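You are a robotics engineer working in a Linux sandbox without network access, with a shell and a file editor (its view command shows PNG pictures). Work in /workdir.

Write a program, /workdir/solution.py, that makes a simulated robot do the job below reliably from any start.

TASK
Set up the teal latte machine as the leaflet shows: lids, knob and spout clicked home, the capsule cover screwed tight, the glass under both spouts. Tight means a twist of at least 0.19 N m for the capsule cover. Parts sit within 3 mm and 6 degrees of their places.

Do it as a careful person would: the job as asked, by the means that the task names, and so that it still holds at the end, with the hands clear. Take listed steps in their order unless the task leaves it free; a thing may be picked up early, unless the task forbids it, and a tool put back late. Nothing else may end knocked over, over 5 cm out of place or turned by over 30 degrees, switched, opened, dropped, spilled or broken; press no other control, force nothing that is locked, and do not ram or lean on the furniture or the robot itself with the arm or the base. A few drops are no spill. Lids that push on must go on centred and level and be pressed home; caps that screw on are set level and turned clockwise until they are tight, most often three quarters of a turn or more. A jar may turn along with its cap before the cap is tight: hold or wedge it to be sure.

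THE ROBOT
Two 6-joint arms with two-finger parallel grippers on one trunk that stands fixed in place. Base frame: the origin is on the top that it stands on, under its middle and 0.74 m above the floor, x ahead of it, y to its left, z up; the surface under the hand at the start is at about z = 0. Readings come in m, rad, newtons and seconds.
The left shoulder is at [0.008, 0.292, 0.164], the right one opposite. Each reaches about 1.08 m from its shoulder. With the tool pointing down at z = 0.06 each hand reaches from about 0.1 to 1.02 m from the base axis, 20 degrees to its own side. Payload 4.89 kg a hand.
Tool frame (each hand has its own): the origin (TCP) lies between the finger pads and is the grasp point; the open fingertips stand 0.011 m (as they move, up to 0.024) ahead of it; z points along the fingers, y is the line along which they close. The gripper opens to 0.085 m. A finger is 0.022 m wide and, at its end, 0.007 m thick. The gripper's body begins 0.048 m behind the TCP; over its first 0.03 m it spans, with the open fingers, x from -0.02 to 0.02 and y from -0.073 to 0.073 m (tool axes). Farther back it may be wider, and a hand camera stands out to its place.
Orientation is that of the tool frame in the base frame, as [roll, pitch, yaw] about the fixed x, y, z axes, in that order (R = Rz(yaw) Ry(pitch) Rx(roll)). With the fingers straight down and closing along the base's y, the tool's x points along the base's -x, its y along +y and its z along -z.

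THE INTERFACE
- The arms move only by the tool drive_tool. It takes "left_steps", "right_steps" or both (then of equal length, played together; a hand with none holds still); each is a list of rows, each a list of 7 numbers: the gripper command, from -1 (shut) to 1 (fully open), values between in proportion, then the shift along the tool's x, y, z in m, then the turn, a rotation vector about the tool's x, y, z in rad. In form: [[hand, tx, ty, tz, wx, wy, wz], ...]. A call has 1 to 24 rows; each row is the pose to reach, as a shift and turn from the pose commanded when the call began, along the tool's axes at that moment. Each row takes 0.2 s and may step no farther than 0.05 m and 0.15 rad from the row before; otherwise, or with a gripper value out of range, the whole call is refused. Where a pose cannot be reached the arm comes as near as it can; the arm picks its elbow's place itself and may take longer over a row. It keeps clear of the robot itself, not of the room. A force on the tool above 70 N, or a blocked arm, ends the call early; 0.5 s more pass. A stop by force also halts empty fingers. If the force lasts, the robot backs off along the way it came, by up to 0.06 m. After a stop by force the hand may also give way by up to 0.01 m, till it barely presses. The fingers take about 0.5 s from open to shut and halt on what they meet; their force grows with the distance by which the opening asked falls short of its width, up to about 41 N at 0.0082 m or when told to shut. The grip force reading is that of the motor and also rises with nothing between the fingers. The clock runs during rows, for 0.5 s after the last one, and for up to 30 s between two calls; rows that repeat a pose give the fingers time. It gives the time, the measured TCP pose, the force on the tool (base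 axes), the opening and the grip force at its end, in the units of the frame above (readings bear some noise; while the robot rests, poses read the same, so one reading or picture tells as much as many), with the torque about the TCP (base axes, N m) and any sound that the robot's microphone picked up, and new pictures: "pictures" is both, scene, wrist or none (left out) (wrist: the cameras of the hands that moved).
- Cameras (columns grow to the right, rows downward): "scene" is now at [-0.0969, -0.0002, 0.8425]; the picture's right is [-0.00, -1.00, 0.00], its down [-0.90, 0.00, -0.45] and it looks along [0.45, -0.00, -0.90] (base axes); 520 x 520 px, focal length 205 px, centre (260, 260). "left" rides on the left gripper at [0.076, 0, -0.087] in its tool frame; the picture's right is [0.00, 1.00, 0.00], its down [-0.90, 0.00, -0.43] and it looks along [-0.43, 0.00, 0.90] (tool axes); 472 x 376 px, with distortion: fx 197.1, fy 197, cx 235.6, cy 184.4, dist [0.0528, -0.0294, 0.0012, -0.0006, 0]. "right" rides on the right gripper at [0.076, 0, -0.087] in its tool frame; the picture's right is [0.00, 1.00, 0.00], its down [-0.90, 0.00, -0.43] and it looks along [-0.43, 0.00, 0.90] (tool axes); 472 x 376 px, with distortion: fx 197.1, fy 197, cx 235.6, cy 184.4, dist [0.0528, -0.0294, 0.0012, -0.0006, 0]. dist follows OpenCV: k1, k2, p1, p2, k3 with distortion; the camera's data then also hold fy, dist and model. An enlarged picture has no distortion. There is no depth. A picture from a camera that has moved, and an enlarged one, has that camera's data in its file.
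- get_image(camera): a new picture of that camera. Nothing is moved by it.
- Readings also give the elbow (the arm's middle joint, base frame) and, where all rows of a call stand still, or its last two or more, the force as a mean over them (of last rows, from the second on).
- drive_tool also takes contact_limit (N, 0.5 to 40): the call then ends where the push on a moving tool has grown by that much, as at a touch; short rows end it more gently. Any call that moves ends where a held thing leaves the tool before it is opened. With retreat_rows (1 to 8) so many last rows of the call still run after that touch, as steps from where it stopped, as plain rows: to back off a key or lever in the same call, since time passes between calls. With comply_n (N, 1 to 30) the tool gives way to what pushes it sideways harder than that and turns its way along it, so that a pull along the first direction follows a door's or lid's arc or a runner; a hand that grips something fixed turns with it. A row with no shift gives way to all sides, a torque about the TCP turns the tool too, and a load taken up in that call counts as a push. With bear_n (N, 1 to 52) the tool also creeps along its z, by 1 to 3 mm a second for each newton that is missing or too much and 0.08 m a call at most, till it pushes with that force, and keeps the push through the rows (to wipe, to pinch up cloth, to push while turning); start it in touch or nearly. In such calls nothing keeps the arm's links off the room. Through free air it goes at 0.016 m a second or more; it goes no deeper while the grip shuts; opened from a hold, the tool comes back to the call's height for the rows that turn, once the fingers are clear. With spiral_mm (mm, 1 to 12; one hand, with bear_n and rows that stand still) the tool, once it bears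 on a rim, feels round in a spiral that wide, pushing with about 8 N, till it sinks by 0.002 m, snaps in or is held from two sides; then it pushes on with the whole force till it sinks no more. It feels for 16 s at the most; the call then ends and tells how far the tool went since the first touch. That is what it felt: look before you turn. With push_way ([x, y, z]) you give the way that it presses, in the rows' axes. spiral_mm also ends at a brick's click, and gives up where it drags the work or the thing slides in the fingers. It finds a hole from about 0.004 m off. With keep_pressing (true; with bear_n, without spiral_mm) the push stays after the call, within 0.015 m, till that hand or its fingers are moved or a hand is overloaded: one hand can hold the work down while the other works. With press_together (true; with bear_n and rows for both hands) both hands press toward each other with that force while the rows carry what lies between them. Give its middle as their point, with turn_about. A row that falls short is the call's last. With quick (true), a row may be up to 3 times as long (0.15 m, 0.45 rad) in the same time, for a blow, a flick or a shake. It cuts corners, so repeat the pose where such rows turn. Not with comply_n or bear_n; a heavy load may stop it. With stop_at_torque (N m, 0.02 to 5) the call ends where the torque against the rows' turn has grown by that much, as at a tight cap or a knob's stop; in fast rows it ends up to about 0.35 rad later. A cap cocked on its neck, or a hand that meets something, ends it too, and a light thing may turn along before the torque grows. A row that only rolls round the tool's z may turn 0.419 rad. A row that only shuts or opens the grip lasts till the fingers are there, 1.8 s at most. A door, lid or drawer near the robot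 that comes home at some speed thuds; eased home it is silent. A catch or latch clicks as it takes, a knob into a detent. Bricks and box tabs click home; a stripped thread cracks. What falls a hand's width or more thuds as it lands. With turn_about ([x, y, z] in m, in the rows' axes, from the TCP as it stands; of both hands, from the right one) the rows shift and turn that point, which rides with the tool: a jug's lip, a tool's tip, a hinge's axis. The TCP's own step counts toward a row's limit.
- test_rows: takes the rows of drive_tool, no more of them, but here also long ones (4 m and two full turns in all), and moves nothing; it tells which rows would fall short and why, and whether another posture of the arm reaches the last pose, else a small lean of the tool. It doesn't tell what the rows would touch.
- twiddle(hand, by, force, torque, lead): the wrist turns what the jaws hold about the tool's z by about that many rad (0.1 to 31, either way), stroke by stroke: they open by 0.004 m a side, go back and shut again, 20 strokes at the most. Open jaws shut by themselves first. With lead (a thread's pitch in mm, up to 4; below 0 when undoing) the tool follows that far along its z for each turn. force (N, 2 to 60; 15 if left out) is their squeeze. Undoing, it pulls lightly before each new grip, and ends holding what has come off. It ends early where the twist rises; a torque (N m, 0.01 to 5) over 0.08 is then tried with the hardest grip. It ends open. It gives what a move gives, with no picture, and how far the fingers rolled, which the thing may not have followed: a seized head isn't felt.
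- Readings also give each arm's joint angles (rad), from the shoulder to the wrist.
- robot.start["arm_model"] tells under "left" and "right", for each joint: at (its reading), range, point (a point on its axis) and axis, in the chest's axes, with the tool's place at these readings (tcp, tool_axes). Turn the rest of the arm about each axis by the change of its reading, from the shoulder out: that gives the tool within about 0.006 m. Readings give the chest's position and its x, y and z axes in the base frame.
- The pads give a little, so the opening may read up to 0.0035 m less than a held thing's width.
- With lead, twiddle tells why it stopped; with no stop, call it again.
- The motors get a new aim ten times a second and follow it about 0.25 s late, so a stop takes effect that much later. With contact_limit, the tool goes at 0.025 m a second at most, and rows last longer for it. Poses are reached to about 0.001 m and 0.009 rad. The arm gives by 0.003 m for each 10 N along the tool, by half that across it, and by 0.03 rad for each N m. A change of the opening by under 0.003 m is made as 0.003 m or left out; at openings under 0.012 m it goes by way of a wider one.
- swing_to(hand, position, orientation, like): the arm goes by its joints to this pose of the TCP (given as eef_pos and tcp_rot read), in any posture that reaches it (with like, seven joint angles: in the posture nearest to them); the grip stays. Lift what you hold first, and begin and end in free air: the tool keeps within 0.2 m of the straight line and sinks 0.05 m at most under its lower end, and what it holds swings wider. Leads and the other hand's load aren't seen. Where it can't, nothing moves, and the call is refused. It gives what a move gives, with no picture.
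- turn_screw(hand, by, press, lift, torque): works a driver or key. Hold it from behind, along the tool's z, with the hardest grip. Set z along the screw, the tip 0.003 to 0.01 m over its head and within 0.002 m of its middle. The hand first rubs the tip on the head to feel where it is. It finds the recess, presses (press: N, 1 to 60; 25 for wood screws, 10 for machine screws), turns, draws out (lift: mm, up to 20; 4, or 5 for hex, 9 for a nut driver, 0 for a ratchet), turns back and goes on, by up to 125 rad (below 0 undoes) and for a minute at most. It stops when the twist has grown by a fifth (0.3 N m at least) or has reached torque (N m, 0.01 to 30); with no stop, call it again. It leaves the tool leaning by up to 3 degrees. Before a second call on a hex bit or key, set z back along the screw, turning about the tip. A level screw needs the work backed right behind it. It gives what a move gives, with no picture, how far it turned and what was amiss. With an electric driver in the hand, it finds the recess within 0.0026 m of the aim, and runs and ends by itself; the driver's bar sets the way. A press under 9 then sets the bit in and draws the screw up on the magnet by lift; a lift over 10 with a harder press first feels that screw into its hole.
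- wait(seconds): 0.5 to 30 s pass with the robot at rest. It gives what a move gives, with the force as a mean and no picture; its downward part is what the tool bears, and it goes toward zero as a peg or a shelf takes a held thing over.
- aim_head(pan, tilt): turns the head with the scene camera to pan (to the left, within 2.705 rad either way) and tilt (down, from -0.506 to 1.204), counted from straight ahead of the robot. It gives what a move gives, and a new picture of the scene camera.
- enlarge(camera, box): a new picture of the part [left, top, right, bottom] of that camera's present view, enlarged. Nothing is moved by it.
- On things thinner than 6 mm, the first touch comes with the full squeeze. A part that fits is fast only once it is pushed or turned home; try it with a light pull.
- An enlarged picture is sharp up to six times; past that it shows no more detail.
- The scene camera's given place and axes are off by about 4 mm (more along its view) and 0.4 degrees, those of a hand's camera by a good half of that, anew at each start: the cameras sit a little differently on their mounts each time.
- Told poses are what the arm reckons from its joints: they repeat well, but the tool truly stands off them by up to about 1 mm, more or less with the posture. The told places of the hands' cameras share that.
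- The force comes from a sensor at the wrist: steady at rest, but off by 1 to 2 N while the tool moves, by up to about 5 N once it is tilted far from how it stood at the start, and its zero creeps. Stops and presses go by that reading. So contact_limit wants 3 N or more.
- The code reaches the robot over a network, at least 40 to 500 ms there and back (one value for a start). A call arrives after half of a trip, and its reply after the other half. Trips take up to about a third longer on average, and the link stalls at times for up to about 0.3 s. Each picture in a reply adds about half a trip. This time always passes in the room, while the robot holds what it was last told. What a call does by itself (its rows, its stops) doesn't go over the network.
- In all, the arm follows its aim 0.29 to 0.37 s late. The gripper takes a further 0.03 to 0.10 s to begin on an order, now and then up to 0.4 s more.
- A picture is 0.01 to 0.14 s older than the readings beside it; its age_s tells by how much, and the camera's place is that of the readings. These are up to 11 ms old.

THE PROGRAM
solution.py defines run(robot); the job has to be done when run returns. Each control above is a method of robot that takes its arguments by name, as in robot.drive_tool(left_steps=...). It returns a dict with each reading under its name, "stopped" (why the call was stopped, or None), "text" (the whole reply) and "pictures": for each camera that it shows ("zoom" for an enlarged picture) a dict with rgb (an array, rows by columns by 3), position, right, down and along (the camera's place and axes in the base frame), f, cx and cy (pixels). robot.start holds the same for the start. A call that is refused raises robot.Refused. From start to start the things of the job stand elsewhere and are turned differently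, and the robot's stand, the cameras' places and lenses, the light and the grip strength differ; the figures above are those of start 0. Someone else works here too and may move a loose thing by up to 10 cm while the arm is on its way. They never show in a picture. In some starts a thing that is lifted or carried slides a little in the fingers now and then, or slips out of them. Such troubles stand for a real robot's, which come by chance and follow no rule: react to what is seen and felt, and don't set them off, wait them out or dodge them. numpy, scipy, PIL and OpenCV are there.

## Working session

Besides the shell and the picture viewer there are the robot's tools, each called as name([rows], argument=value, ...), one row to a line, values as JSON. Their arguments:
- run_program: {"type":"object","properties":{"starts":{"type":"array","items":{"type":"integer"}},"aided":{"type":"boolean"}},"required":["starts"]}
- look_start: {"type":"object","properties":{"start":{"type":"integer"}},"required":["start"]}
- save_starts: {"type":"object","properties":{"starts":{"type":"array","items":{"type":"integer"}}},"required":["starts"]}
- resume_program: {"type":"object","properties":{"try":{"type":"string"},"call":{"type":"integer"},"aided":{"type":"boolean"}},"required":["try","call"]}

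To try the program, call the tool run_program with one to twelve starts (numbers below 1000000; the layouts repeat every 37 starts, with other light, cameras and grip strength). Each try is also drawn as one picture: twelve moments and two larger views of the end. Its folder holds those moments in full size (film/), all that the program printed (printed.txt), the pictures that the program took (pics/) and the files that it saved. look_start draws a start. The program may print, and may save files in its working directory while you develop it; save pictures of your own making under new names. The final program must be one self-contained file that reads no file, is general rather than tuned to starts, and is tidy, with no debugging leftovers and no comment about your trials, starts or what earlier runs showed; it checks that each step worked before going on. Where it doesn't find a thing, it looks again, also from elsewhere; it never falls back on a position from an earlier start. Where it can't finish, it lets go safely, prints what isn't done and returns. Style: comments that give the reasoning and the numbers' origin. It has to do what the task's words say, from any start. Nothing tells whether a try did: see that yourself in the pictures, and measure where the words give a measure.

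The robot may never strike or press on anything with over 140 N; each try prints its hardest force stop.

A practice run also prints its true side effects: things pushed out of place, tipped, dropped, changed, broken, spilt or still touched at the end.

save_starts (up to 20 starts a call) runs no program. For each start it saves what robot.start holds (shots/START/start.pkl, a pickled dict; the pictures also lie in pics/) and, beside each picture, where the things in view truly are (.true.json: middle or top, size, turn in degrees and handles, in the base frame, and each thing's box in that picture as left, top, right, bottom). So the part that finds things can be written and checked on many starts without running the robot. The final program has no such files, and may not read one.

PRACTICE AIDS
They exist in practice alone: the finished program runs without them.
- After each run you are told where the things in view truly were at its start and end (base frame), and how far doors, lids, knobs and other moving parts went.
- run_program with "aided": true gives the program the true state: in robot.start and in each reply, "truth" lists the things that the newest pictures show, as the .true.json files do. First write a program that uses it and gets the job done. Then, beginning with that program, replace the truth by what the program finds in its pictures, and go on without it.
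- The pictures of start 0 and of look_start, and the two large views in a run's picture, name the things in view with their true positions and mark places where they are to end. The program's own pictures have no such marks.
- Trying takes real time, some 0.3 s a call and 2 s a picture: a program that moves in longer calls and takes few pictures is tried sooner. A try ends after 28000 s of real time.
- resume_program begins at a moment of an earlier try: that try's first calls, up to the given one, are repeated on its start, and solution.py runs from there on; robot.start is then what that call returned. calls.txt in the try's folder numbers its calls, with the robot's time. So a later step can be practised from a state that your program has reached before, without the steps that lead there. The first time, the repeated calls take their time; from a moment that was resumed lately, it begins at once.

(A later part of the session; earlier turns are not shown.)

```bash
cd /workdir && cat src/a_geom.py src/b_shape.py src/c_kit.py
```

```text
import copy
import functools
import itertools
import math
from collections import namedtuple

import cv2
import numpy as np
from scipy.spatial.transform import Rotation

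MM = 1e-3
DEG = math.pi / 180
UP = np.array([0., 0., 1.])


# ------------------------------------------------------------------ poses
# A pose is a 4 x 4 matrix; lengths are in m, angles in rad.

def shift(x=0., y=0., z=0.):
    T = np.eye(4)
    T[:3, 3] = x, y, z
    return T


def turn(x=0., y=0., z=0.):
    """The pose that turns by this rotation vector."""
    T = np.eye(4)
    T[:3, :3] = cv2.Rodrigues(np.array([x, y, z], float))[0]
    return T


def nudge(v):
    """Shift v[:3] and rotation vector v[3:] as one pose."""
    return shift(*v[:3]) @ turn(*v[3:6])


def standing(x, y, yaw, z=0.):
    return shift(x, y, z) @ turn(z=yaw)


def inv(T):
    U = np.eye(4)
    U[:3, :3] = T[:3, :3].T
    U[:3, 3] = -T[:3, :3].T @ T[:3, 3]
    return U


def apply(T, points):
    return np.asarray(points, float) @ T[:3, :3].T + T[:3, 3]


def raised(T, height):
    return shift(z=height) @ T


def between(A, B, share):
    """The pose this far along the straight way from A to B."""
    step = inv(A) @ B
    return A @ shift(*step[:3, 3] * share) @ turn(*rotvec(step) * share)


def rotvec(T):
    return Rotation.from_matrix(T[:3, :3]).as_rotvec()


def yaw_of(T):
    return math.atan2(T[1, 0], T[0, 0])


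def lean_of(T):
    """Angle between a pose's z and the vertical."""
    return math.acos(min(1., max(-1., T[2, 2])))


def wrap(angle, period=2 * math.pi):
    return (angle + period / 2) % period - period / 2


def norm(v):
    return float(np.linalg.norm(v))


def unit(v):
    return v / np.maximum(np.linalg.norm(v, axis=-1, keepdims=True), 1e-12)


# ----------------------------------------------------------------- shapes

def rounded(a, b, r, facets):
    """Corners, anticlockwise, of a rectangle of half sizes a, b with corner radius r."""
    r = max(r, 1e-4)
    steps = np.linspace(0, 1, facets + 1) if facets else np.array([.5])
    out = []
    for quarter, (sx, sy) in enumerate(((1, 1), (-1, 1), (-1, -1), (1, -1))):
        t = (quarter + steps) * math.pi / 2
        out.append(np.c_[sx * (a - r) + r * np.cos(t), sy * (b - r) + r * np.sin(t)])
    return np.vstack(out)


class Shape:
    """The edges of a thing as a camera sees them, the convex solids that hide edges, and the
    rounded blocks that the arms keep clear of.

    Sizes are given in mm. Each edge sample has a point, a tangent and the normals of
    the two faces that meet there. A crease shows if either face is turned to the
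    camera; any other edge only where it is the outline. 'tone' tells, where it is
    known, whether the left of the tangent (seen from above) is the lighter side.
    """
    SPACING = 2.5

    def __init__(self, clear=False):
        self.clear = clear
        self.samples = np.zeros((0, 15))
        self.solids, self.blocks = [], []

    def _edges(self, starts, ends, normals_a, normals_b, crease, at, tone=0):
        rows = []
        for p, q, a, b, sharp in zip(starts, ends, normals_a, normals_b, crease):
            length = norm(q - p)
            if length < .2:
                continue
            count = max(1, round(length / self.SPACING))
            turned = at[:3, :3] @ np.c_[(q - p) / length, a, b]
            for k in range(count):
                point = apply(at, (p + (q - p) * (k + .5) / count) * MM)
                rows.append([*point, *turned.T.ravel(), sharp, tone, min(1., length / self.SPACING)])
        if rows:
            self.samples = np.vstack([self.samples, rows])

    def body(self, a, b, r, levels, at=(0, 0), frame=None, edges='creases', hides=True):
        """A convex body: a rounded rectangle, drawn in by an inset at each level (z, inset).

        edges is 'creases', 'outline' (for a body whose corners are rounded off) or None.
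        """
        at = (np.eye(4) if frame is None else frame) @ shift(at[0] * MM, at[1] * MM)
        low, high = levels[0][0], levels[-1][0]
        self.blocks.append((at @ shift(z=(low + high) / 2 * MM), np.array([a, b, (high - low) / 2, r]) * MM))
        facets = 10 if r == a == b else 3 if r else 0
        rings = [np.c_[rounded(a - d, b - d, r - d, facets), np.full(4 * facets + 4, z)]
                 for z, d in levels]
        if r == a == b:
            rings = [np.delete(ring, np.s_[facets::facets + 1], 0) for ring in rings]
        side = unit(np.roll(rings[0], -1, 0) - rings[0])
        up = np.tile(UP, (len(side), 1))
        faces = [-up] + [unit(np.cross(side, hi - lo)) for lo, hi in zip(rings, rings[1:])] + [up]
        planes = np.vstack([np.c_[n, -(n * ring).sum(1) * MM] for n, ring in zip(faces[1:-1], rings)]
                           + [[0, 0, -1, low * MM], [0, 0, 1, -high * MM]])
        if hides and not self.clear:
            middle, size = self.blocks[-1]
            self.solids.append((planes @ inv(at), middle[:3, 3], norm(size[:3])))
        if not edges:
            return self
        limit = math.cos(50 * DEG) if edges == 'creases' else -1
        for ring, below, above in zip(rings, faces, faces[1:]):
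            self._edges(ring, np.roll(ring, -1, 0), below, above, (below * above).sum(1) < limit, at)
        for lo, hi, face in zip(rings, rings[1:], faces[1:]):
            before = np.roll(face, 1, 0)
            self._edges(lo, hi, before, face, (before * face).sum(1) < limit, at)
        return self

    def box(self, a, b, z0, z1, at=(0, 0), **more):
        return self.body(a, b, 0, [(z0, 0), (z1, 0)], at, **more)

    def drum(self, r, levels, at=(0, 0), **more):
        return self.body(r, r, r, levels, at, **more)

    def mark(self, a, b, r, z, at=(0, 0), tone=0):
        """A closed line on a face that looks up; tone +1 if it is lighter inside, -1 if darker."""
        ring = rounded(a, b, r, 10 if r == a == b else 3 if r else 0)
        return self.line(np.vstack([ring, ring[:1]]) + at, z, tone)

    def ring(self, r, z, at=(0, 0), tone=0):
        return self.mark(r, r, r, z, at, tone)

    def line(self, corners, z, tone=0):
        points = np.c_[corners, np.full(len(corners), z)].astype(float)
        up = np.tile(UP, (len(points) - 1, 1))
        self._edges(points[:-1], points[1:], up, up, np.ones(len(up)), np.eye(4), tone)
        return self

    def shown(self, eye):
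        """Which samples show from this point of the shape's own frame."""
        s = self.samples
        sight = eye - s[:, :3]
        a, b = (s[:, 6:9] * sight).sum(1) > 0, (s[:, 9:12] * sight).sum(1) > 0
        mask = np.where(s[:, 12] > 0, a | b | self.clear, a != b)
        mask[mask] = ~self.hides(s[mask, :3], eye, -.3 * MM)
        return mask

    def hides(self, points, eye, grow):
        """Which points lie behind the solids, when these are grown by so much."""
        hidden = np.zeros(len(points), bool)
        rays = unit(points - eye)
        for planes, middle, radius in self.solids:
            offset = middle - eye
            near = ~hidden & (offset @ offset - (rays @ offset) ** 2 < (radius + 2 * MM) ** 2)
            if not near.any():
                continue
            start = points[near] @ planes[:, :3].T + (planes[:, 3] - grow)
            end = planes[:, :3] @ eye + planes[:, 3] - grow
            with np.errstate(divide='ignore', invalid='ignore'):
                t = start / (start - end)
            enter = np.where(start > 0, np.where(end < 0, t, 2.), 0.).max(1)
            leave = np.where((end > 0) & (start <= 0), t, 1.).min(1)
            hidden[near] = enter < leave
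        return hidden

    def rod(self, r, start, end, **more):
        """A round rod between two points."""
        way = np.subtract(end, start, dtype=float)
        axis = unit(np.cross(UP, way)) * math.acos(way[2] / norm(way))
        frame = shift(*np.multiply(start, MM)) @ turn(*axis)
        return self.drum(r, [(0, 0), (norm(way), 0)], frame=frame, **more)

    def near(self, middle, radius, height):
        """The same solids with only the edges within an upright cylinder round this point."""
        offset = self.samples[:, :3] - middle
        out = copy.copy(self)
        out.samples = self.samples[(np.hypot(*offset[:, :2].T) < radius) & (np.abs(offset[:, 2]) < height)]
        return out

    def hull(self):
        """At most 80 points, spread evenly over the edges."""
        points = self.samples[:, :3]
        chosen, gaps = [], np.full(len(points), np.inf)
        while len(chosen) < 80 and gaps.max() > 3 * MM:
            chosen.append(points[gaps.argmax()])
            gaps = np.minimum(gaps, np.linalg.norm(points - chosen[-1], axis=1))
        return np.array(chosen)



# ------------------------------------------------------------- the gripper
# Sizes in mm and tool axes, measured in pictures that one hand took of the other.

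def fingertip(width):
    """How far the fingertips stand ahead of the TCP: they swing on links of 57 mm."""
    return .0245 - .0572 + math.sqrt(.0572 ** 2 - (width / 2 - .005) ** 2)


def finger_joints(width):
    """Half the opening, the fingertip's z, and the (y, z) of the joints of a finger's links."""
    half, tip = width / 2 / MM, fingertip(width) / MM
    knuckle = np.array([57, -64]) + np.array([7, -25]) * width / .085
    return half, tip, np.array([(13, -80), (half + 8, tip - 43), (half + 26, tip - 51), knuckle, (35, -90)])


@functools.lru_cache
def hand_shape(width):
    """What the hand hides from its own camera."""
    half, tip, joints = finger_joints(width)
    shape = Shape().body(18, 34, 12, [(-100, 0), (-50, 4)], edges=None)
    for side in (-1, 1):
        shape.box(10.5, 3.3, tip - 38, tip - 1, (0, side * (half + 4)), edges=None)
        shape.box(8, 3, tip - 40, tip - 6, (0, side * (half + 10)), edges=None)
        for (a, b), depth in zip(zip(joints, joints[1:]), (18, 13, 13, 13)):
            y, z = b - a
            frame = shift(0, side * a[0] * MM, a[1] * MM) @ turn(x=math.atan2(-side * y, z))
            shape.box(depth, 6, -3, math.hypot(y, z) + 3, frame=frame, edges=None)
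    return shape


@functools.lru_cache
def hand_balls(width):
    """Balls (x, y, z, radius in m) that fill the hand: those of the fingers, and the rest."""
    half, tip, joints = finger_joints(width)
    fingers = [(x, half + 3.5, tip - z, 3.5) for x in (-7.5, 0, 7.5) for z in (3.5, 11, 21, 33)]
    fingers += [(x, half + 8, tip - z, 5) for x in (-3, 3) for z in (11, 21, 33)]
    body = [(x, *(a + (b - a) * share), 8) for (a, b), depth in zip(zip(joints, joints[1:]), (12, 7, 7, 7))
            for x in (-depth, depth) for share in (.5, 1)]
    body += [(0, 9, -64, 17), (0, 25, -84, 19)]
    fingers, body = (np.vstack([side, np.multiply(side, (1, -1, 1, 1))]) for side in (fingers, body))
    body = np.vstack([body, [(0, 0, -z, 40) for z in (115, 140, 170, 200)],
                      [(-42, 0, -95, 18), (-42, 0, -112, 18), (82, 0, -99, 21), (54, 0, -108, 12)]])
    return fingers * MM, body * MM


Grip = namedtuple('Grip', 'tool width tilt cost')


def tool_at(point, yaw, tilt, width):
    """The tool with its fingertips' middle at this point.

    With yaw and tilt 0 the fingers point down and close along y, with the camera towards -x;
    a tilt leans the hand towards its camera's side.
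    """
    return shift(*point) @ turn(z=yaw) @ turn(y=math.pi - tilt) @ shift(z=-fingertip(width))


def grips(width, low, yaws=(0,), tilts=(0, 15, -15, 30, -30, 45, -45), ahead=(0,), best_tilt=0, cost=0):
    """Ways to hold a part where it is this wide, with no fingertip lower than 'low' (mm).

    Yaws and tilts are in degrees; 'ahead' moves the fingertips along the pads' width.
    """
    out = []
    for yaw, tilt, step in itertools.product(yaws, tilts, ahead):
        # The lower corner of a tilted pad, which is 22 mm wide, sets the height.
        point = apply(turn(z=yaw * DEG), [step * MM, 0, (low + 11 * abs(math.sin(tilt * DEG))) * MM])
        out.append(Grip(tool_at(point, yaw * DEG, tilt * DEG, width * MM), width * MM, abs(tilt),
                        cost + abs(tilt - best_tilt) / 15))
    return out


# ----------------------------------------------------- the machine's parts
# All sizes (mm) were measured in the hand cameras' pictures. A thing's frame stands under
# its middle; the machine's x runs to its right and its y to its back.

class Thing:
    """period: the turn after which it looks the same (0: round). colours: what it looks like."""

    def __init__(self, name, shape, period=2 * math.pi, colours=()):
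        self.name, self.shape, self.period, self.colours = name, shape, period, colours
        self.height = shape.samples[:, 2].max(initial=0)
        self.radius = np.hypot(*shape.samples[:, :2].T).max(initial=0)


class Part(Thing):
    """A thing that has a seat on a host.

    depth: how far (mm) it sinks between first entering the seat and being home. catch: the last
    stretch of that, which takes a push or a thread. socket: the radius of the seat's mouth.
    """

    def __init__(self, name, shape, period, colours, grips, host, seat, depth, socket, catch=0, round_=False):
        super().__init__(name, shape, period, colours)
        self.grips, self.host = grips, host
        self.seat, self.depth, self.catch = shift(*np.multiply(seat, MM)), depth * MM, catch * MM
        self.socket = host.shape.near(apply(self.seat, (0, 0, self.depth)), (socket + 3) * MM, 9 * MM)
        # The turns that make no difference to a grip or to the seat.
        self.turns = [turn(z=a) for a in np.arange(0, 6.28, 15 * DEG if round_ or not period else period)]


def machine_shape():
    shape = Shape()
    for half, middle in ((58.5, -84.5), (55.5, 87.5)):
        shape.box(half, 85, 3, 28, (middle, 0), hides=False)
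    shape.box(29, 47, 3, 28, (3, 38), edges=None, hides=False).line([(-26, -9), (32, -9)], 28)
    shape.mark(38.7, 28.2, 0, 28, (95, -45)).mark(43.7, 28.2, 0, 28, (-91, 20)).ring(8, 13, (-91, 20), 1)
    shape.body(41.5, 41.5, 5, [(28, 0), (172, 0), (174, .8), (175, 2.5)], (3, 38), edges='outline')
    shape.body(34, 21, 3, [(138, 0), (172, 0), (173.5, .6), (174.5, 2)], (3, -23.5), edges='outline')
    shape.drum(7, [(127, 3), (138, 0)], (3, -35), edges=None)
    shape.drum(22.5, [(175, 0), (183, 0)], (3, 25.2), edges=None, hides=False)
    shape.ring(22.5, 183, (3, 25.2), 1).ring(20.5, 183, (3, 25.2), -1)
    for i, j in itertools.product(range(-2, 3), repeat=2):
        shape.mark(1.3, 1.3, 0, 175, (3 + 4.7 * i, 25.2 + 4.7 * j), -1)
    return shape


def grid_shape():
    shape = Shape().box(28, 37, 6, 14).box(24.5, 33.5, 0, 6, edges=None)
    for slot in range(6):
        shape.mark(19.3, 2, 0, 14, (0, (slot - 2.5) * 9.5))
    return shape


def vessel_shape(half, height):
    """A clear box with walls of 2.5 mm, whose rim is lighter than its surroundings."""
    shape = Shape(clear=True).body(half, 27, 4, [(0, 0), (height, 0)], edges='outline')
    return shape.mark(half, 27, 4, height, tone=1).mark(half - 2.5, 24.5, 2, height, tone=-1)


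def frothing_lid_shape():
    shape = Shape().box(38, 27.5, 6, 30).box(34.3, 23.6, 0, 6, edges=None)
    for hole in ((-26, -13), (14, 4)):
        shape.ring(8.3, 30, hole, -1).ring(6, 30, hole, 1).ring(4.8, 30, hole, -1)
    return shape


MACHINE = Thing('machine', machine_shape(), colours=('teal', 'copper'))
TRAY = Part('drip tray',
            Shape().body(28, 37, 4, [(0, 2), (2, 0), (23, 0), (24, 1)], edges='outline').mark(25.3, 34.1, 2, 24),
            math.pi, ('dark',),
            grips(56, 6, (90,), (12, 20, 28, 0), (-30,), 12) + grips(56, 6, (90,), (-24, -32), (30,), -24, 1.5)
            + grips(56, 6, (90,), cost=2) + grips(74, 6, cost=2),
            MACHINE, (3, -47, 8), 20, 50)
GRID = Part('drip grid', grid_shape(), math.pi, ('dark', 'pale'),
            grips(56, 7, (90,), (12, 18, 26, 34), (-24, -14), 18) + grips(56, 7, (90,), (-34, -42), (24, 14), -34, 1.5)
            + grips(56, 7, (90,), (0,), cost=2) + grips(74, 7, cost=2),
            TRAY, (0, 0, 18), 6, 47)
TANK = Part('water tank', vessel_shape(42.5, 140), math.pi, ('clear',),
            grips(54, 108), MACHINE, (-91, 20, 13), 15, 52)
TANK_LID = Part('tank lid',
                Shape().body(43, 27.5, 2, [(6, 1), (7, 0), (11, 0), (12, 1)], edges='outline')
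                .body(21.5, 6, 2.5, [(12, 0), (24.5, 0), (26, 1.5)], edges='outline')
                .box(39.3, 23.7, 0, 6, edges=None),
                math.pi, ('dark',), grips(12, 13.5) + grips(43, 13.5, (90,), cost=1.5), TANK, (0, 0, 134), 6, 50, catch=2)
CAPSULE = Part('capsule',
               Shape().drum(18.5, [(0, 0), (1, 0)], edges='outline')
               .drum(14.7, [(1, 0), (23.5, 2.7), (26, 4.4)], edges='outline').ring(10.3, 26),
               0, ('purple',), grips(26.5, 10), MACHINE, (3, 25.2, 175), 8, 23)
COVER = Part('capsule cover',
             Shape().drum(27.5, [(0, 0), (32, 0), (34, 2.1)], edges='outline').ring(25.4, 34)
             .body(21.2, 5, 2, [(34, 0), (45, 0), (46, 1)], edges='outline'),
             math.pi, ('dark',), grips(55, 12, tilts=(0, 20, -20)), MACHINE, (3, 25.2, 175), 8, 23, catch=3.3,
             round_=True)
CONTAINER = Part('milk container', vessel_shape(37.5, 95), math.pi, ('clear',),
                 grips(54, 63) + grips(75, 63, (90,), cost=2), MACHINE, (95, -45, 13), 15, 48)
FROTHING_LID = Part('frothing lid', frothing_lid_shape(), 2 * math.pi, ('pale',),
                    grips(55, 9, (0, 180)) + grips(76, 9, (90, 270), cost=2), CONTAINER, (0, 0, 89), 6, 46, catch=2)
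TUBE = Part('suction tube',
            Shape().drum(4, [(0, 0), (111, 0)], edges='outline').drum(8, [(111, 0), (125, 0)]).ring(2, 125, tone=-1),
            0, ('pale',), grips(16, 112.5), FROTHING_LID, (14, 4, -81), 111, 8)
KNOB = Part('froth knob', Shape().drum(14, [(0, 0), (20, 0), (22, 2)], edges='outline').ring(12, 22),
            0, ('copper',), grips(28, 4), TUBE, (0, 0, 111), 14, 8, catch=2)
SPOUT = Part('milk spout',
             Shape().drum(4.3, [(0, 0), (12, 0)], edges='outline')
             .drum(8, [(12, 0), (28.5, 0), (30, 1.5)], edges='outline').ring(6.5, 30)
             .rod(4, (0, 0, 20.5), (-45, 0, 17), edges='outline').rod(4, (-45, 0, 17), (-52.5, 0, 4), edges='outline'),
             2 * math.pi, ('dark',), grips(16, 14.5, (0, 180)), FROTHING_LID, (-26, -13, 18), 12, 8, catch=2)
GLASS = Part('glass',
             Shape(clear=True).drum(27.5, [(0, 5.2), (76, 0)], edges='outline')
             .ring(27.5, 76, tone=1).ring(24.4, 76, tone=-1),
             0, ('clear',), grips(52.5, 42, (0,), (-70, -60, -52, -45, -38, 45, 55, 0), best_tilt=-60),
             GRID, (0, 0, 14), 0, 47)
# The leaflet's order.
PARTS = [TRAY, GRID, TANK, TANK_LID, CAPSULE, COVER, CONTAINER, FROTHING_LID, TUBE, KNOB, SPOUT, GLASS]

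# The tube and the spout are stuck in a wooden block, at these places.
BLOCK = Thing('drying block', Shape().box(40, 20, 0, 36, (22.5, 0)).box(22.5, 20, 0, 26, (-40, 0)), colours=('wood',))
IN_BLOCK = {TUBE: shift(.0465, 0, .006), SPOUT: shift(-.0023, 0, .024)}

# The leaflet (A3) leans back by 28 degrees on a riser. Its stand also tells where the
# bench's walls are, and from where on the bench belongs to the neighbouring job.
LEAFLET = Thing('leaflet', Shape().box(210, 1, 0, 301, frame=shift(0, -.0925, .1) @ turn(x=-28.3 * DEG))
                .box(220, 103, 0, 100, (0, -3), edges=None), colours=('pale',))
ROOM = Thing('room', Shape().box(100, 900, 0, 1500, (-710, 0), edges=None).box(1500, 100, 0, 1500, (0, 195), edges=None)
             .box(300, 60, 0, 75, (740, -200), edges=None).box(300, 120, 0, 380, (880, 0), edges=None)
             .box(200, 400, 0, 200, (990, -300), edges=None))

# In the base frame: the bench's top, and the mast of the scene camera.
BENCH = Thing('bench', Shape().box(2000, 2000, -100, 0, edges=None))
MAST = Thing('mast', Shape().drum(58, [(0, 0), (42, 0)], edges=None).box(98, 31, 0, 118, (-15, 0), edges=None)
             .rod(30, (-8, 0, 100), (-100, 0, 500), edges=None).rod(45, (-100, 0, 500), (-130, 0, 900), edges=None))
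```

```bash
cd /workdir && cat src/d_view.py src/f_arm.py
```

```text
# ----------------------------------------------------- pictures and fitting

class View:
    """One undistorted picture with its camera.

    'told' is the camera's pose as the robot reckons it; 'mount' (shared by all views of
    that camera) holds the correction for how it really sits. What may hide things in this
    picture is listed in 'screens', as (shape, pose), and in 'balls', as (x, y, z, radius).
    """

    def __init__(self, picture, told, mount, screens=(), balls=np.zeros((0, 4))):
        rgb = picture['rgb']
        self.f, self.centre = picture['f'], np.array([picture['cx'], picture['cy']]) - .5
        if 'dist' in picture:
            K = np.array([[self.f, 0, self.centre[0]], [0, self.f, self.centre[1]], [0, 0, 1]])
            maps = cv2.initUndistortRectifyMap(K, np.array(picture['dist'], float), None, K,
                                               rgb.shape[1::-1], cv2.CV_32FC1)
            rgb = cv2.remap(rgb, *maps, cv2.INTER_LINEAR, borderMode=cv2.BORDER_REPLICATE)
        self.rgb = rgb
        self.size = np.array(rgb.shape[1::-1])
        self.told, self.mount, self.screens, self.balls = told, mount, list(screens), balls
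        self._slopes = {}

    @property
    def pose(self):
        return self.told @ nudge(self.mount)

    def pixels(self, in_camera):
        return in_camera[..., :2] / np.maximum(in_camera[..., 2:], 1e-3) * self.f + self.centre

    def project(self, points):
        return self.pixels(apply(inv(self.pose), points))

    def inside(self, pixels, border=3):
        return ((pixels > border) & (pixels < self.size - 1 - border)).all(-1)

    def slopes(self, blur):
        """Colour gradients (x and y for r, g, b) at this blur, in units of their own grain."""
        if blur not in self._slopes:
            # The logarithm makes an edge equally strong in light and in shade.
            image = cv2.GaussianBlur(np.log(self.rgb.astype(np.float32) + 25), (0, 0), blur)
            both = np.dstack([cv2.Sobel(image, -1, 1, 0), cv2.Sobel(image, -1, 0, 1)])
            grain = np.percentile(np.linalg.norm(both[::3, ::3], axis=2), 35)
            self._slopes[blur] = both / max(grain, .02 / blur)
        return self._slopes[blur]

    def response(self, pixels, normals, tone, blur):
        """How strong an edge across these normals is at these pixels (rows by columns)."""
        g = cv2.remap(self.slopes(blur), pixels.astype(np.float32), None, cv2.INTER_LINEAR)
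        nx, ny = normals[..., :1], normals[..., 1:]
        across = g[..., :3] * nx + g[..., 3:] * ny
        along = g[..., 3:] * nx - g[..., :3] * ny
        strength = np.sqrt(np.maximum((across ** 2 - 2 * along ** 2).sum(-1), 0))
        return np.where(tone * across.sum(-1) < 0, 0, strength)

    def hidden(self, in_camera, own=None):
        """Which of these points of the camera's frame lie behind something other than their own shape."""
        pose = self.pose
        middles, rays = apply(inv(pose), self.balls[:, :3]), unit(in_camera)
        along = rays @ middles.T
        hidden = ((along > 0) & (along < np.linalg.norm(in_camera, axis=1)[:, None])
                  & ((middles ** 2).sum(1) - along ** 2 < self.balls[:, 3] ** 2)).any(1)
        for screen, place in self.screens:
            if screen.solids is not getattr(own, 'solids', None) and not hidden.all():
                there = inv(place) @ pose
                hidden[~hidden] = screen.hides(apply(there, in_camera[~hidden]), there[:3, 3], 1.2 * MM)
        return hidden

    def edges(self, shape, seen):
        """The samples of a shape that show here, with their pixels and normals in the picture.

        'seen' is the shape's pose in the camera's frame.
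        """
        s = shape.samples[shape.shown(np.linalg.inv(seen)[:3, 3])]
        in_camera = apply(seen, s[:, :3])
        pixels = self.pixels(in_camera)
        step = self.pixels(apply(seen, s[:, :3] + 1e-4 * s[:, 3:6])) - pixels
        # An edge that runs towards the camera is foreshortened, and counts for less.
        share = np.minimum(np.linalg.norm(step, axis=1) * in_camera[:, 2] / self.f / 1e-4, 1)
        keep = self.inside(pixels) & (in_camera[:, 2] > .03) & (share > .25)
        keep[keep] = ~self.hidden(in_camera[keep], shape)
        normals = unit(step[keep])[:, ::-1] * (1, -1)
        return s[keep], pixels[keep], normals, in_camera[keep, 2], (share * s[:, 14])[keep]


def firmness(strength):
    """0 for grain, towards 1 for any true edge: strong edges must not outvote faint ones."""
    return strength ** 2 / (strength ** 2 + 9)


def match(view, shape, seen, reach):
    """Pair each edge sample with the likeliest edge of the picture within reach (m) of it."""
    s, pixels, normals, depth, weight = view.edges(shape, seen)
    if len(s) < 4:
        return None
    scale = view.f / np.median(depth)
    span = max(2.5, reach * scale)
    offsets = np.linspace(-span, span, 2 * min(30, int(2 * span)) + 1)
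    probe = pixels[:, None] + normals[:, None] * offsets[:, None]
    strength = view.response(probe, normals[:, None], s[:, 13:14], 1.2 if span < 12 else 2.)
    left, middle, right = strength[:, :-2], strength[:, 1:-1], strength[:, 2:]
    merit = ((middle >= left) & (middle > right)) * firmness(middle) * middle ** .25
    merit = merit * np.exp(-(offsets[1:-1] / span) ** 2 * 1.5)
    row, best = np.arange(len(s)), merit.argmax(1)
    a, b, c = left[row, best], middle[row, best], right[row, best]
    peak = np.clip((a - c) / np.minimum(2 * (a - 2 * b + c), -1e-6), -.5, .5)
    offset = offsets[best + 1] + peak * (offsets[1] - offsets[0])
    return dict(points=s[:, :3], normals=normals, found=pixels + normals * offset[:, None],
                metres=depth / view.f, full=weight, offset=offset,
                weight=weight * firmness(b) * (merit[row, best] > 0))


def fit(terms, start, spread, reaches=(4, 2.5, 1.5, 1, .7, .7)):
    """Move the parameters till the shapes' edges lie on those of the pictures.

    terms: (view, shape, function from the parameters to the shape's pose in the camera's
    frame). spread: how far each parameter is expected to be from its start. reaches: the
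    shrinking search width, in mm. Gives the parameters, the share of the edges that were
    met, and the standard errors.
    """
    start, spread = np.array(start, float), np.array(spread, float)
    x = start.copy()
    error = spread
    for reach in reaches:
        pairs = [(view, seen, match(view, shape, seen(x), reach * MM)) for view, shape, seen in terms]
        pairs = [pair for pair in pairs if pair[2]]
        if not pairs:
            return x, 0., spread

        def gaps(x):
            return np.concatenate([((view.pixels(apply(seen(x), m['points'])) - m['found'])
                                    * m['normals']).sum(1) * m['metres'] for view, seen, m in pairs])

        weight, full, metres = (np.concatenate([m[key] for _, _, m in pairs])
                                for key in ('weight', 'full', 'metres'))
        gap = gaps(x)
        slope = np.array([(gaps(x + step) - gap) / 1e-3 for step in np.diag(spread * 1e-3)]).T
        # Neighbouring samples err together, hence the generous 0.6 mm for each.
        noise = np.maximum(.6 * MM, metres)
        here, change = (x - start) / spread, np.zeros(len(x))
        for _ in range(6):
            width = np.maximum(reach * .3 * MM, .6 * metres)
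            w = weight / (1 + ((gap + slope @ change) / width) ** 2) ** 2 / noise ** 2
            normal = slope.T @ (slope * w[:, None]) + np.eye(len(x))
            change = -np.linalg.solve(normal, slope.T @ (w * gap) + here)
        x = x + change * spread
        error = np.sqrt(np.diag(np.linalg.inv(normal))) * spread
    met = np.exp(-(gaps(x) / np.maximum(.7 * MM, 1.3 * metres)) ** 2)
    return x, float((weight * met).sum() / full.sum()), error



def refit(views, shape, pose, spread, reaches=(5, 3, 2, 1.2, .8, .8), about=None):
    """A shape's pose by these views, and the share of its edges that they show there.

    The spread counts in the shape's own frame, or in the frame 'about'.
    """
    about = pose if about is None else about
    rest = inv(about) @ pose
    terms = [(view, shape, lambda x, seen=inv(view.pose) @ about: seen @ nudge(x) @ rest) for view in views]
    x, met, _ = fit(terms, np.zeros(6), spread, reaches)
    return about @ nudge(x) @ rest, met


# ------------------------------------------------------------------- arms

class Arm:
    """The kinematics of one arm, elbow up, with the lengths of robot.start['arm_model'].

    The left arm is the mirror image of the right one, so both are worked out as a right arm.
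    """
    UPPER, FORE, SHOULDER, ASIDE, WRIST, TOOL = .425, .392, .164, .134, .1, .2421
    # The joints' ranges less a reserve, and off the stretched elbow and the flat wrist,
    # where small steps of the tool ask for large ones of the joints.
    LOW = np.array([-2.9, -1.6, .3, -1.05, .4, -2.97])
    HIGH = np.array([2.9, 1.9, 2.81, 4.65, 2.74, 2.97])
    # Radii of the balls of links(): column, shoulder, upper arm, elbow, forearm, wrist.
    RADII = np.repeat([.078, .066, .058, .066, .048, .05], [3, 3, 6, 4, 6, 8])

    def __init__(self, base):
        self.mirror = np.array([1., -np.sign(base[1]), 1.])
        self.base = np.array([base[0], -abs(base[1]), self.SHOULDER])

    @staticmethod
    def _plane(pan):
        return np.c_[np.cos(pan), np.sin(pan), 0 * pan], np.c_[-np.sin(pan), np.cos(pan), 0 * pan]

    def solve(self, poses):
        """Joint angles for each of these tool poses; NaN where there are none."""
        poses = np.reshape(poses, (-1, 4, 4))
        x, z, tcp = (poses[:, :3, k] * self.mirror for k in (0, 2, 3))
        wrist = tcp - self.TOOL * z - self.base
        with np.errstate(invalid='ignore'):
            pan = np.arctan2(wrist[:, 1], wrist[:, 0]) - np.arcsin(self.ASIDE / np.hypot(*wrist[:, :2].T))
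            ahead, side = self._plane(pan)
            link = unit(np.cross(z, side))
            end = wrist - self.WRIST * link
            far, high = (end * ahead).sum(1), end[:, 2]
            elbow = np.arccos((far ** 2 + high ** 2 - self.UPPER ** 2 - self.FORE ** 2) / (2 * self.UPPER * self.FORE))
            lift = np.arctan2(far, high) - np.arctan2(self.FORE * np.sin(elbow), self.UPPER + self.FORE * np.cos(elbow))
            pitch = lift + elbow + math.pi / 2 - np.arctan2((link * ahead).sum(1), link[:, 2])
            roll = np.arctan2((x * np.cross(link, z)).sum(1), -(x * link).sum(1))
            joints = np.c_[pan, lift, elbow, wrap(pitch - 1.8) + 1.8, np.arccos((z * side).sum(1)), roll]
        joints[~((joints > self.LOW) & (joints < self.HIGH)).all(1)] = np.nan
        return joints

    def links(self, joints):
        """The tool poses, and the middles of the balls that fill the links, for these joints."""
        pan, lift, elbow, pitch, swing, roll = np.reshape(joints, (-1, 6)).T
        ahead, side = self._plane(pan)

        def leaning(angle):
            return np.sin(angle)[:, None] * ahead + np.cos(angle)[:, None] * UP

        upper, fore = self.UPPER * leaning(lift), self.FORE * leaning(lift + elbow)
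        link = leaning(lift + elbow + math.pi / 2 - pitch)
        z = np.cos(swing)[:, None] * side + np.sin(swing)[:, None] * np.cross(side, link)
        x = np.sin(roll)[:, None] * np.cross(link, z) - np.cos(roll)[:, None] * link
        end = upper + fore + self.ASIDE * side
        wrist = end + self.WRIST * link
        balls = ([0 * side + UP * d for d in (-.13, -.06, .01)] + [side * d for d in (.07, .115, .158)]
                 + [upper * k / 7 + .138 * side for k in range(1, 7)] + [upper + side * d for d in (.158, .11, .06, .01)]
                 + [upper + fore * k / 7 + .007 * side for k in range(1, 7)]
                 + [end - side * d for d in (.145, .095, .05)] + [end + link * d for d in (-.02, .04)]
                 + [wrist + z * d for d in (-.02, .02, .05)])
        poses = np.tile(np.eye(4), (len(pan), 1, 1))
        x, z = x * self.mirror, z * self.mirror
        poses[:, :3] = np.dstack([x, np.cross(z, x), z, (self.base + wrist) * self.mirror + self.TOOL * z])
        return poses, (self.base + np.stack(balls, 1)) * self.mirror


def carried(poses, points):
    """These points of the tool frame, for each of the poses."""
    return points[:, :3] @ poses[:, :3, :3].transpose(0, 2, 1) + poses[:, None, :3, 3]


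def block_gaps(points, frame, size):
    """Distance from each point to a block with rounded upright corners; negative inside."""
    local = np.abs((points - frame[:3, 3]) @ frame[:3, :3]) - size[:3]
    x, y, z = local[..., 0] + size[3], local[..., 1] + size[3], local[..., 2]
    side = np.hypot(np.maximum(x, 0), np.maximum(y, 0)) + np.minimum(np.maximum(x, y), 0) - size[3]
    return np.hypot(np.maximum(side, 0), np.maximum(z, 0)) + np.minimum(np.maximum(side, z), 0)


def blocks_of(places):
    return [(pose @ frame, size) for thing, pose in places.items() for frame, size in thing.shape.blocks]


def clearance(points, places):
    """Distance from each point to the nearest of these things."""
    return np.min([np.ones(points.shape[:-1])] + [block_gaps(points, *block) for block in blocks_of(places)], axis=0)


def ball_gaps(middles, radii, others, other_radii):
    """The least gap between two sets of balls, for each row."""
    squares = ((middles ** 2).sum(-1)[..., None] + (others ** 2).sum(-1)[..., None, :]
               - 2 * middles @ np.swapaxes(others, -1, -2))
    return (np.sqrt(np.maximum(squares, 0)) - radii[:, None] - other_radii).min((-1, -2))


def small_steps(postures):
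    return np.vstack([np.linspace(a, b, 2 + int(np.abs(b - a).max() / .025)) for a, b in zip(postures, postures[1:])])


class Space:
    """The room that one arm has, among the things at their places and beside the other arm."""
    FAR = .05

    def __init__(self, arm, places, other, other_joints):
        """With other_joints None, the other arm counts only with its fixed column."""
        self.arm = arm
        self.blocks = blocks_of(places)
        poses, links = other.links(np.zeros(6) if other_joints is None else other_joints)
        body = hand_balls(.085)[1]
        count = 3 if other_joints is None else None
        self.other = np.vstack([links[0], carried(poses, body)[0], poses[0, :3, 3]])[:count]
        # The robot itself refuses to come close to its other arm.
        self.other_radii = np.r_[other.RADII, body[:, 3], .055][:count] + .02
        # The shoulder sweeps low round the column. No way leads past a tall thing that stands there.
        swings = np.arange(-100, 101) * .025
        shoulders = arm.links(np.outer(arm.joints[0] + swings, (1, 0, 0, 0, 0, 0)))[1][:, 3:6]
        gaps = (clearance(shoulders, places) - arm.RADII[3:6]).min(1)
        blocked = swings[gaps < min(6 * MM, gaps[100] - MM)]
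        self.pans = arm.joints[0] + np.r_[blocked[blocked < 0].max(initial=-9), blocked[blocked > 0].min(initial=9)]

    def gaps(self, joints, width, load=None, landing=False):
        """The least free distance (FAR at the most, -1 out of reach) in each posture.

        load is (part, its pose in the tool). In landing, the fingers may come down close to
        what lies under them. The links, whose balls are rough, get 4 mm on top.
        """
        joints = np.reshape(joints, (-1, 6))
        gaps = np.full(len(joints), -1.)
        valid = np.isfinite(joints).all(1) & (joints[:, 0] > self.pans[0]) & (joints[:, 0] < self.pans[1])
        if not valid.any():
            return gaps
        poses, links = self.arm.links(joints[valid])
        fingers, body = hand_balls(round(width, 3))
        if load:
            hull = apply(load[1], load[0].shape.hull)
            fingers = np.vstack([fingers, np.c_[hull, np.full(len(hull), 2 * MM)]])
        groups = [(links[:, 6:], self.arm.RADII[6:] + 4 * MM, False),
                  (carried(poses, body), body[:, 3], False), (carried(poses, fingers), fingers[:, 3], landing)]
        least = np.full(len(poses), self.FAR)
        for middles, radii, lands in groups:
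            least = np.minimum(least, ball_gaps(middles, radii, self.other, self.other_radii))
            centre, lowest = middles.mean(1), (middles[..., 2] - radii).min(1)
            extent = (np.linalg.norm(middles - centre[:, None], axis=2) + radii).max(1)
            for frame, size in self.blocks:
                rows = block_gaps(centre, frame, size) - extent < least
                if lands:
                    rows &= lowest < frame[2, 3] + np.abs(frame[2, :3]) @ size[:3] - MM
                if rows.any():
                    least[rows] = np.minimum(least[rows], (block_gaps(middles[rows], frame, size) - radii).min(1))
        for middles, radii, _ in groups[1:]:
            least = np.minimum(least, ball_gaps(middles, radii, links[:, :20], self.arm.RADII[:20] + .01))
        gaps[valid] = least
        return gaps

    def line_gaps(self, lines, width):
        """The least gap along each of these chains of tool poses, which lead to a part or away from it."""
        joints = self.arm.solve(lines).reshape(len(lines), -1, 6)
        # A jump of a joint means that the wrist would have to unwind on the way.
        joints[~(np.abs(np.diff(joints, axis=1)).max((1, 2), initial=0) < 1)] = np.nan
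        return self.gaps(joints, width, landing=True).reshape(len(lines), -1).min(1)

    def route(self, start, goal, width, load=None):
        """Joint angles, in small steps, of a free way between two postures; or None.

        The lowest way straight over the things comes first: a load that slips then falls least far.
        """
        ends = np.array([start, goal])
        tight = self.gaps(ends, width, load) - 1.5 * MM
        poses = self.arm.links(ends)[0]

        def free(postures):
            """Away from its ends a way keeps 20 mm clear of everything."""
            away = np.linalg.norm(self.arm.links(postures)[0][:, None, :3, 3] - poses[:, :3, 3], axis=2)
            needed = np.minimum(.02, (tight + .1 * np.maximum(away - .03, 0)).min(1))
            return self.gaps(postures, width, load) >= needed

        def climb(end, height):
            """The postures up from one end; a tilted hand may first draw back from under something."""
            pose = poses[end]
            rise = max(0, height - pose[2, 3]) * UP
            back = -.05 * unit(pose[:3, 2] * (1, 1, 0)) + min(.02, rise[2]) * UP
            for first in (rise / 4, back):
                way = np.vstack([ends[end], self.arm.solve([shift(*first + (rise - first[2] * UP) * k / 3) @ pose
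                                                            for k in range(4)])])
                if np.isfinite(way).all() and free(small_steps(way)).all():
                    return way
            return ends[end:end + 1]

        for height in np.arange(poses[:, 2, 3].min(), .56, .04):
            way = small_steps([*climb(0, height), *climb(1, height)[::-1]])
            if free(way[::4]).all() and free(way).all():
                return way
        return self.roam([list(climb(end, .3)) for end in (0, 1)], free)

    def roam(self, stems, free):
        """Grow a tree of free ways from each stem, towards chance postures, till the two meet."""
        chance = np.random.default_rng(0)
        trees = [[stem[:k + 1] for k in range(len(stem))] for stem in stems]

        def grow(tree, target):
            way = min(tree, key=lambda way: norm((way[-1] - target) * (1, 1, 1, .5, .5, .2)))
            steps = small_steps([way[-1], target])
            count = int(np.argmin(np.r_[free(steps), False]))
            if count == len(steps) or count > 4:
                tree.append(way + [steps[-1 if count == len(steps) else count - 3]])
            return count == len(steps)

        for attempt in range(200):
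            stray = chance.normal(0, (.4, .35, .45, .25, .25, .6))
            # The wrist makes up for shoulder and elbow, so that the hand stays about as level as it is.
            stray[3] += stray[1] + stray[2]
            target = stems[0][-1] + (stems[1][-1] - stems[0][-1]) * chance.uniform() + stray
            first, second = trees[::1 if attempt % 2 else -1]
            grow(first, np.clip(target, self.arm.LOW + .1, self.arm.HIGH - .1))
            if grow(second, first[-1][-1]):
                way, kept = trees[0][-1] + trees[1][-1][::-1], [0]
                while kept[-1] < len(way) - 1:
                    kept.append(next(k for k in range(len(way) - 1, kept[-1], -1)
                                     if k == kept[-1] + 1 or free(small_steps([way[kept[-1]], way[k]])).all()))
                return small_steps([way[k] for k in kept])
        return None
```

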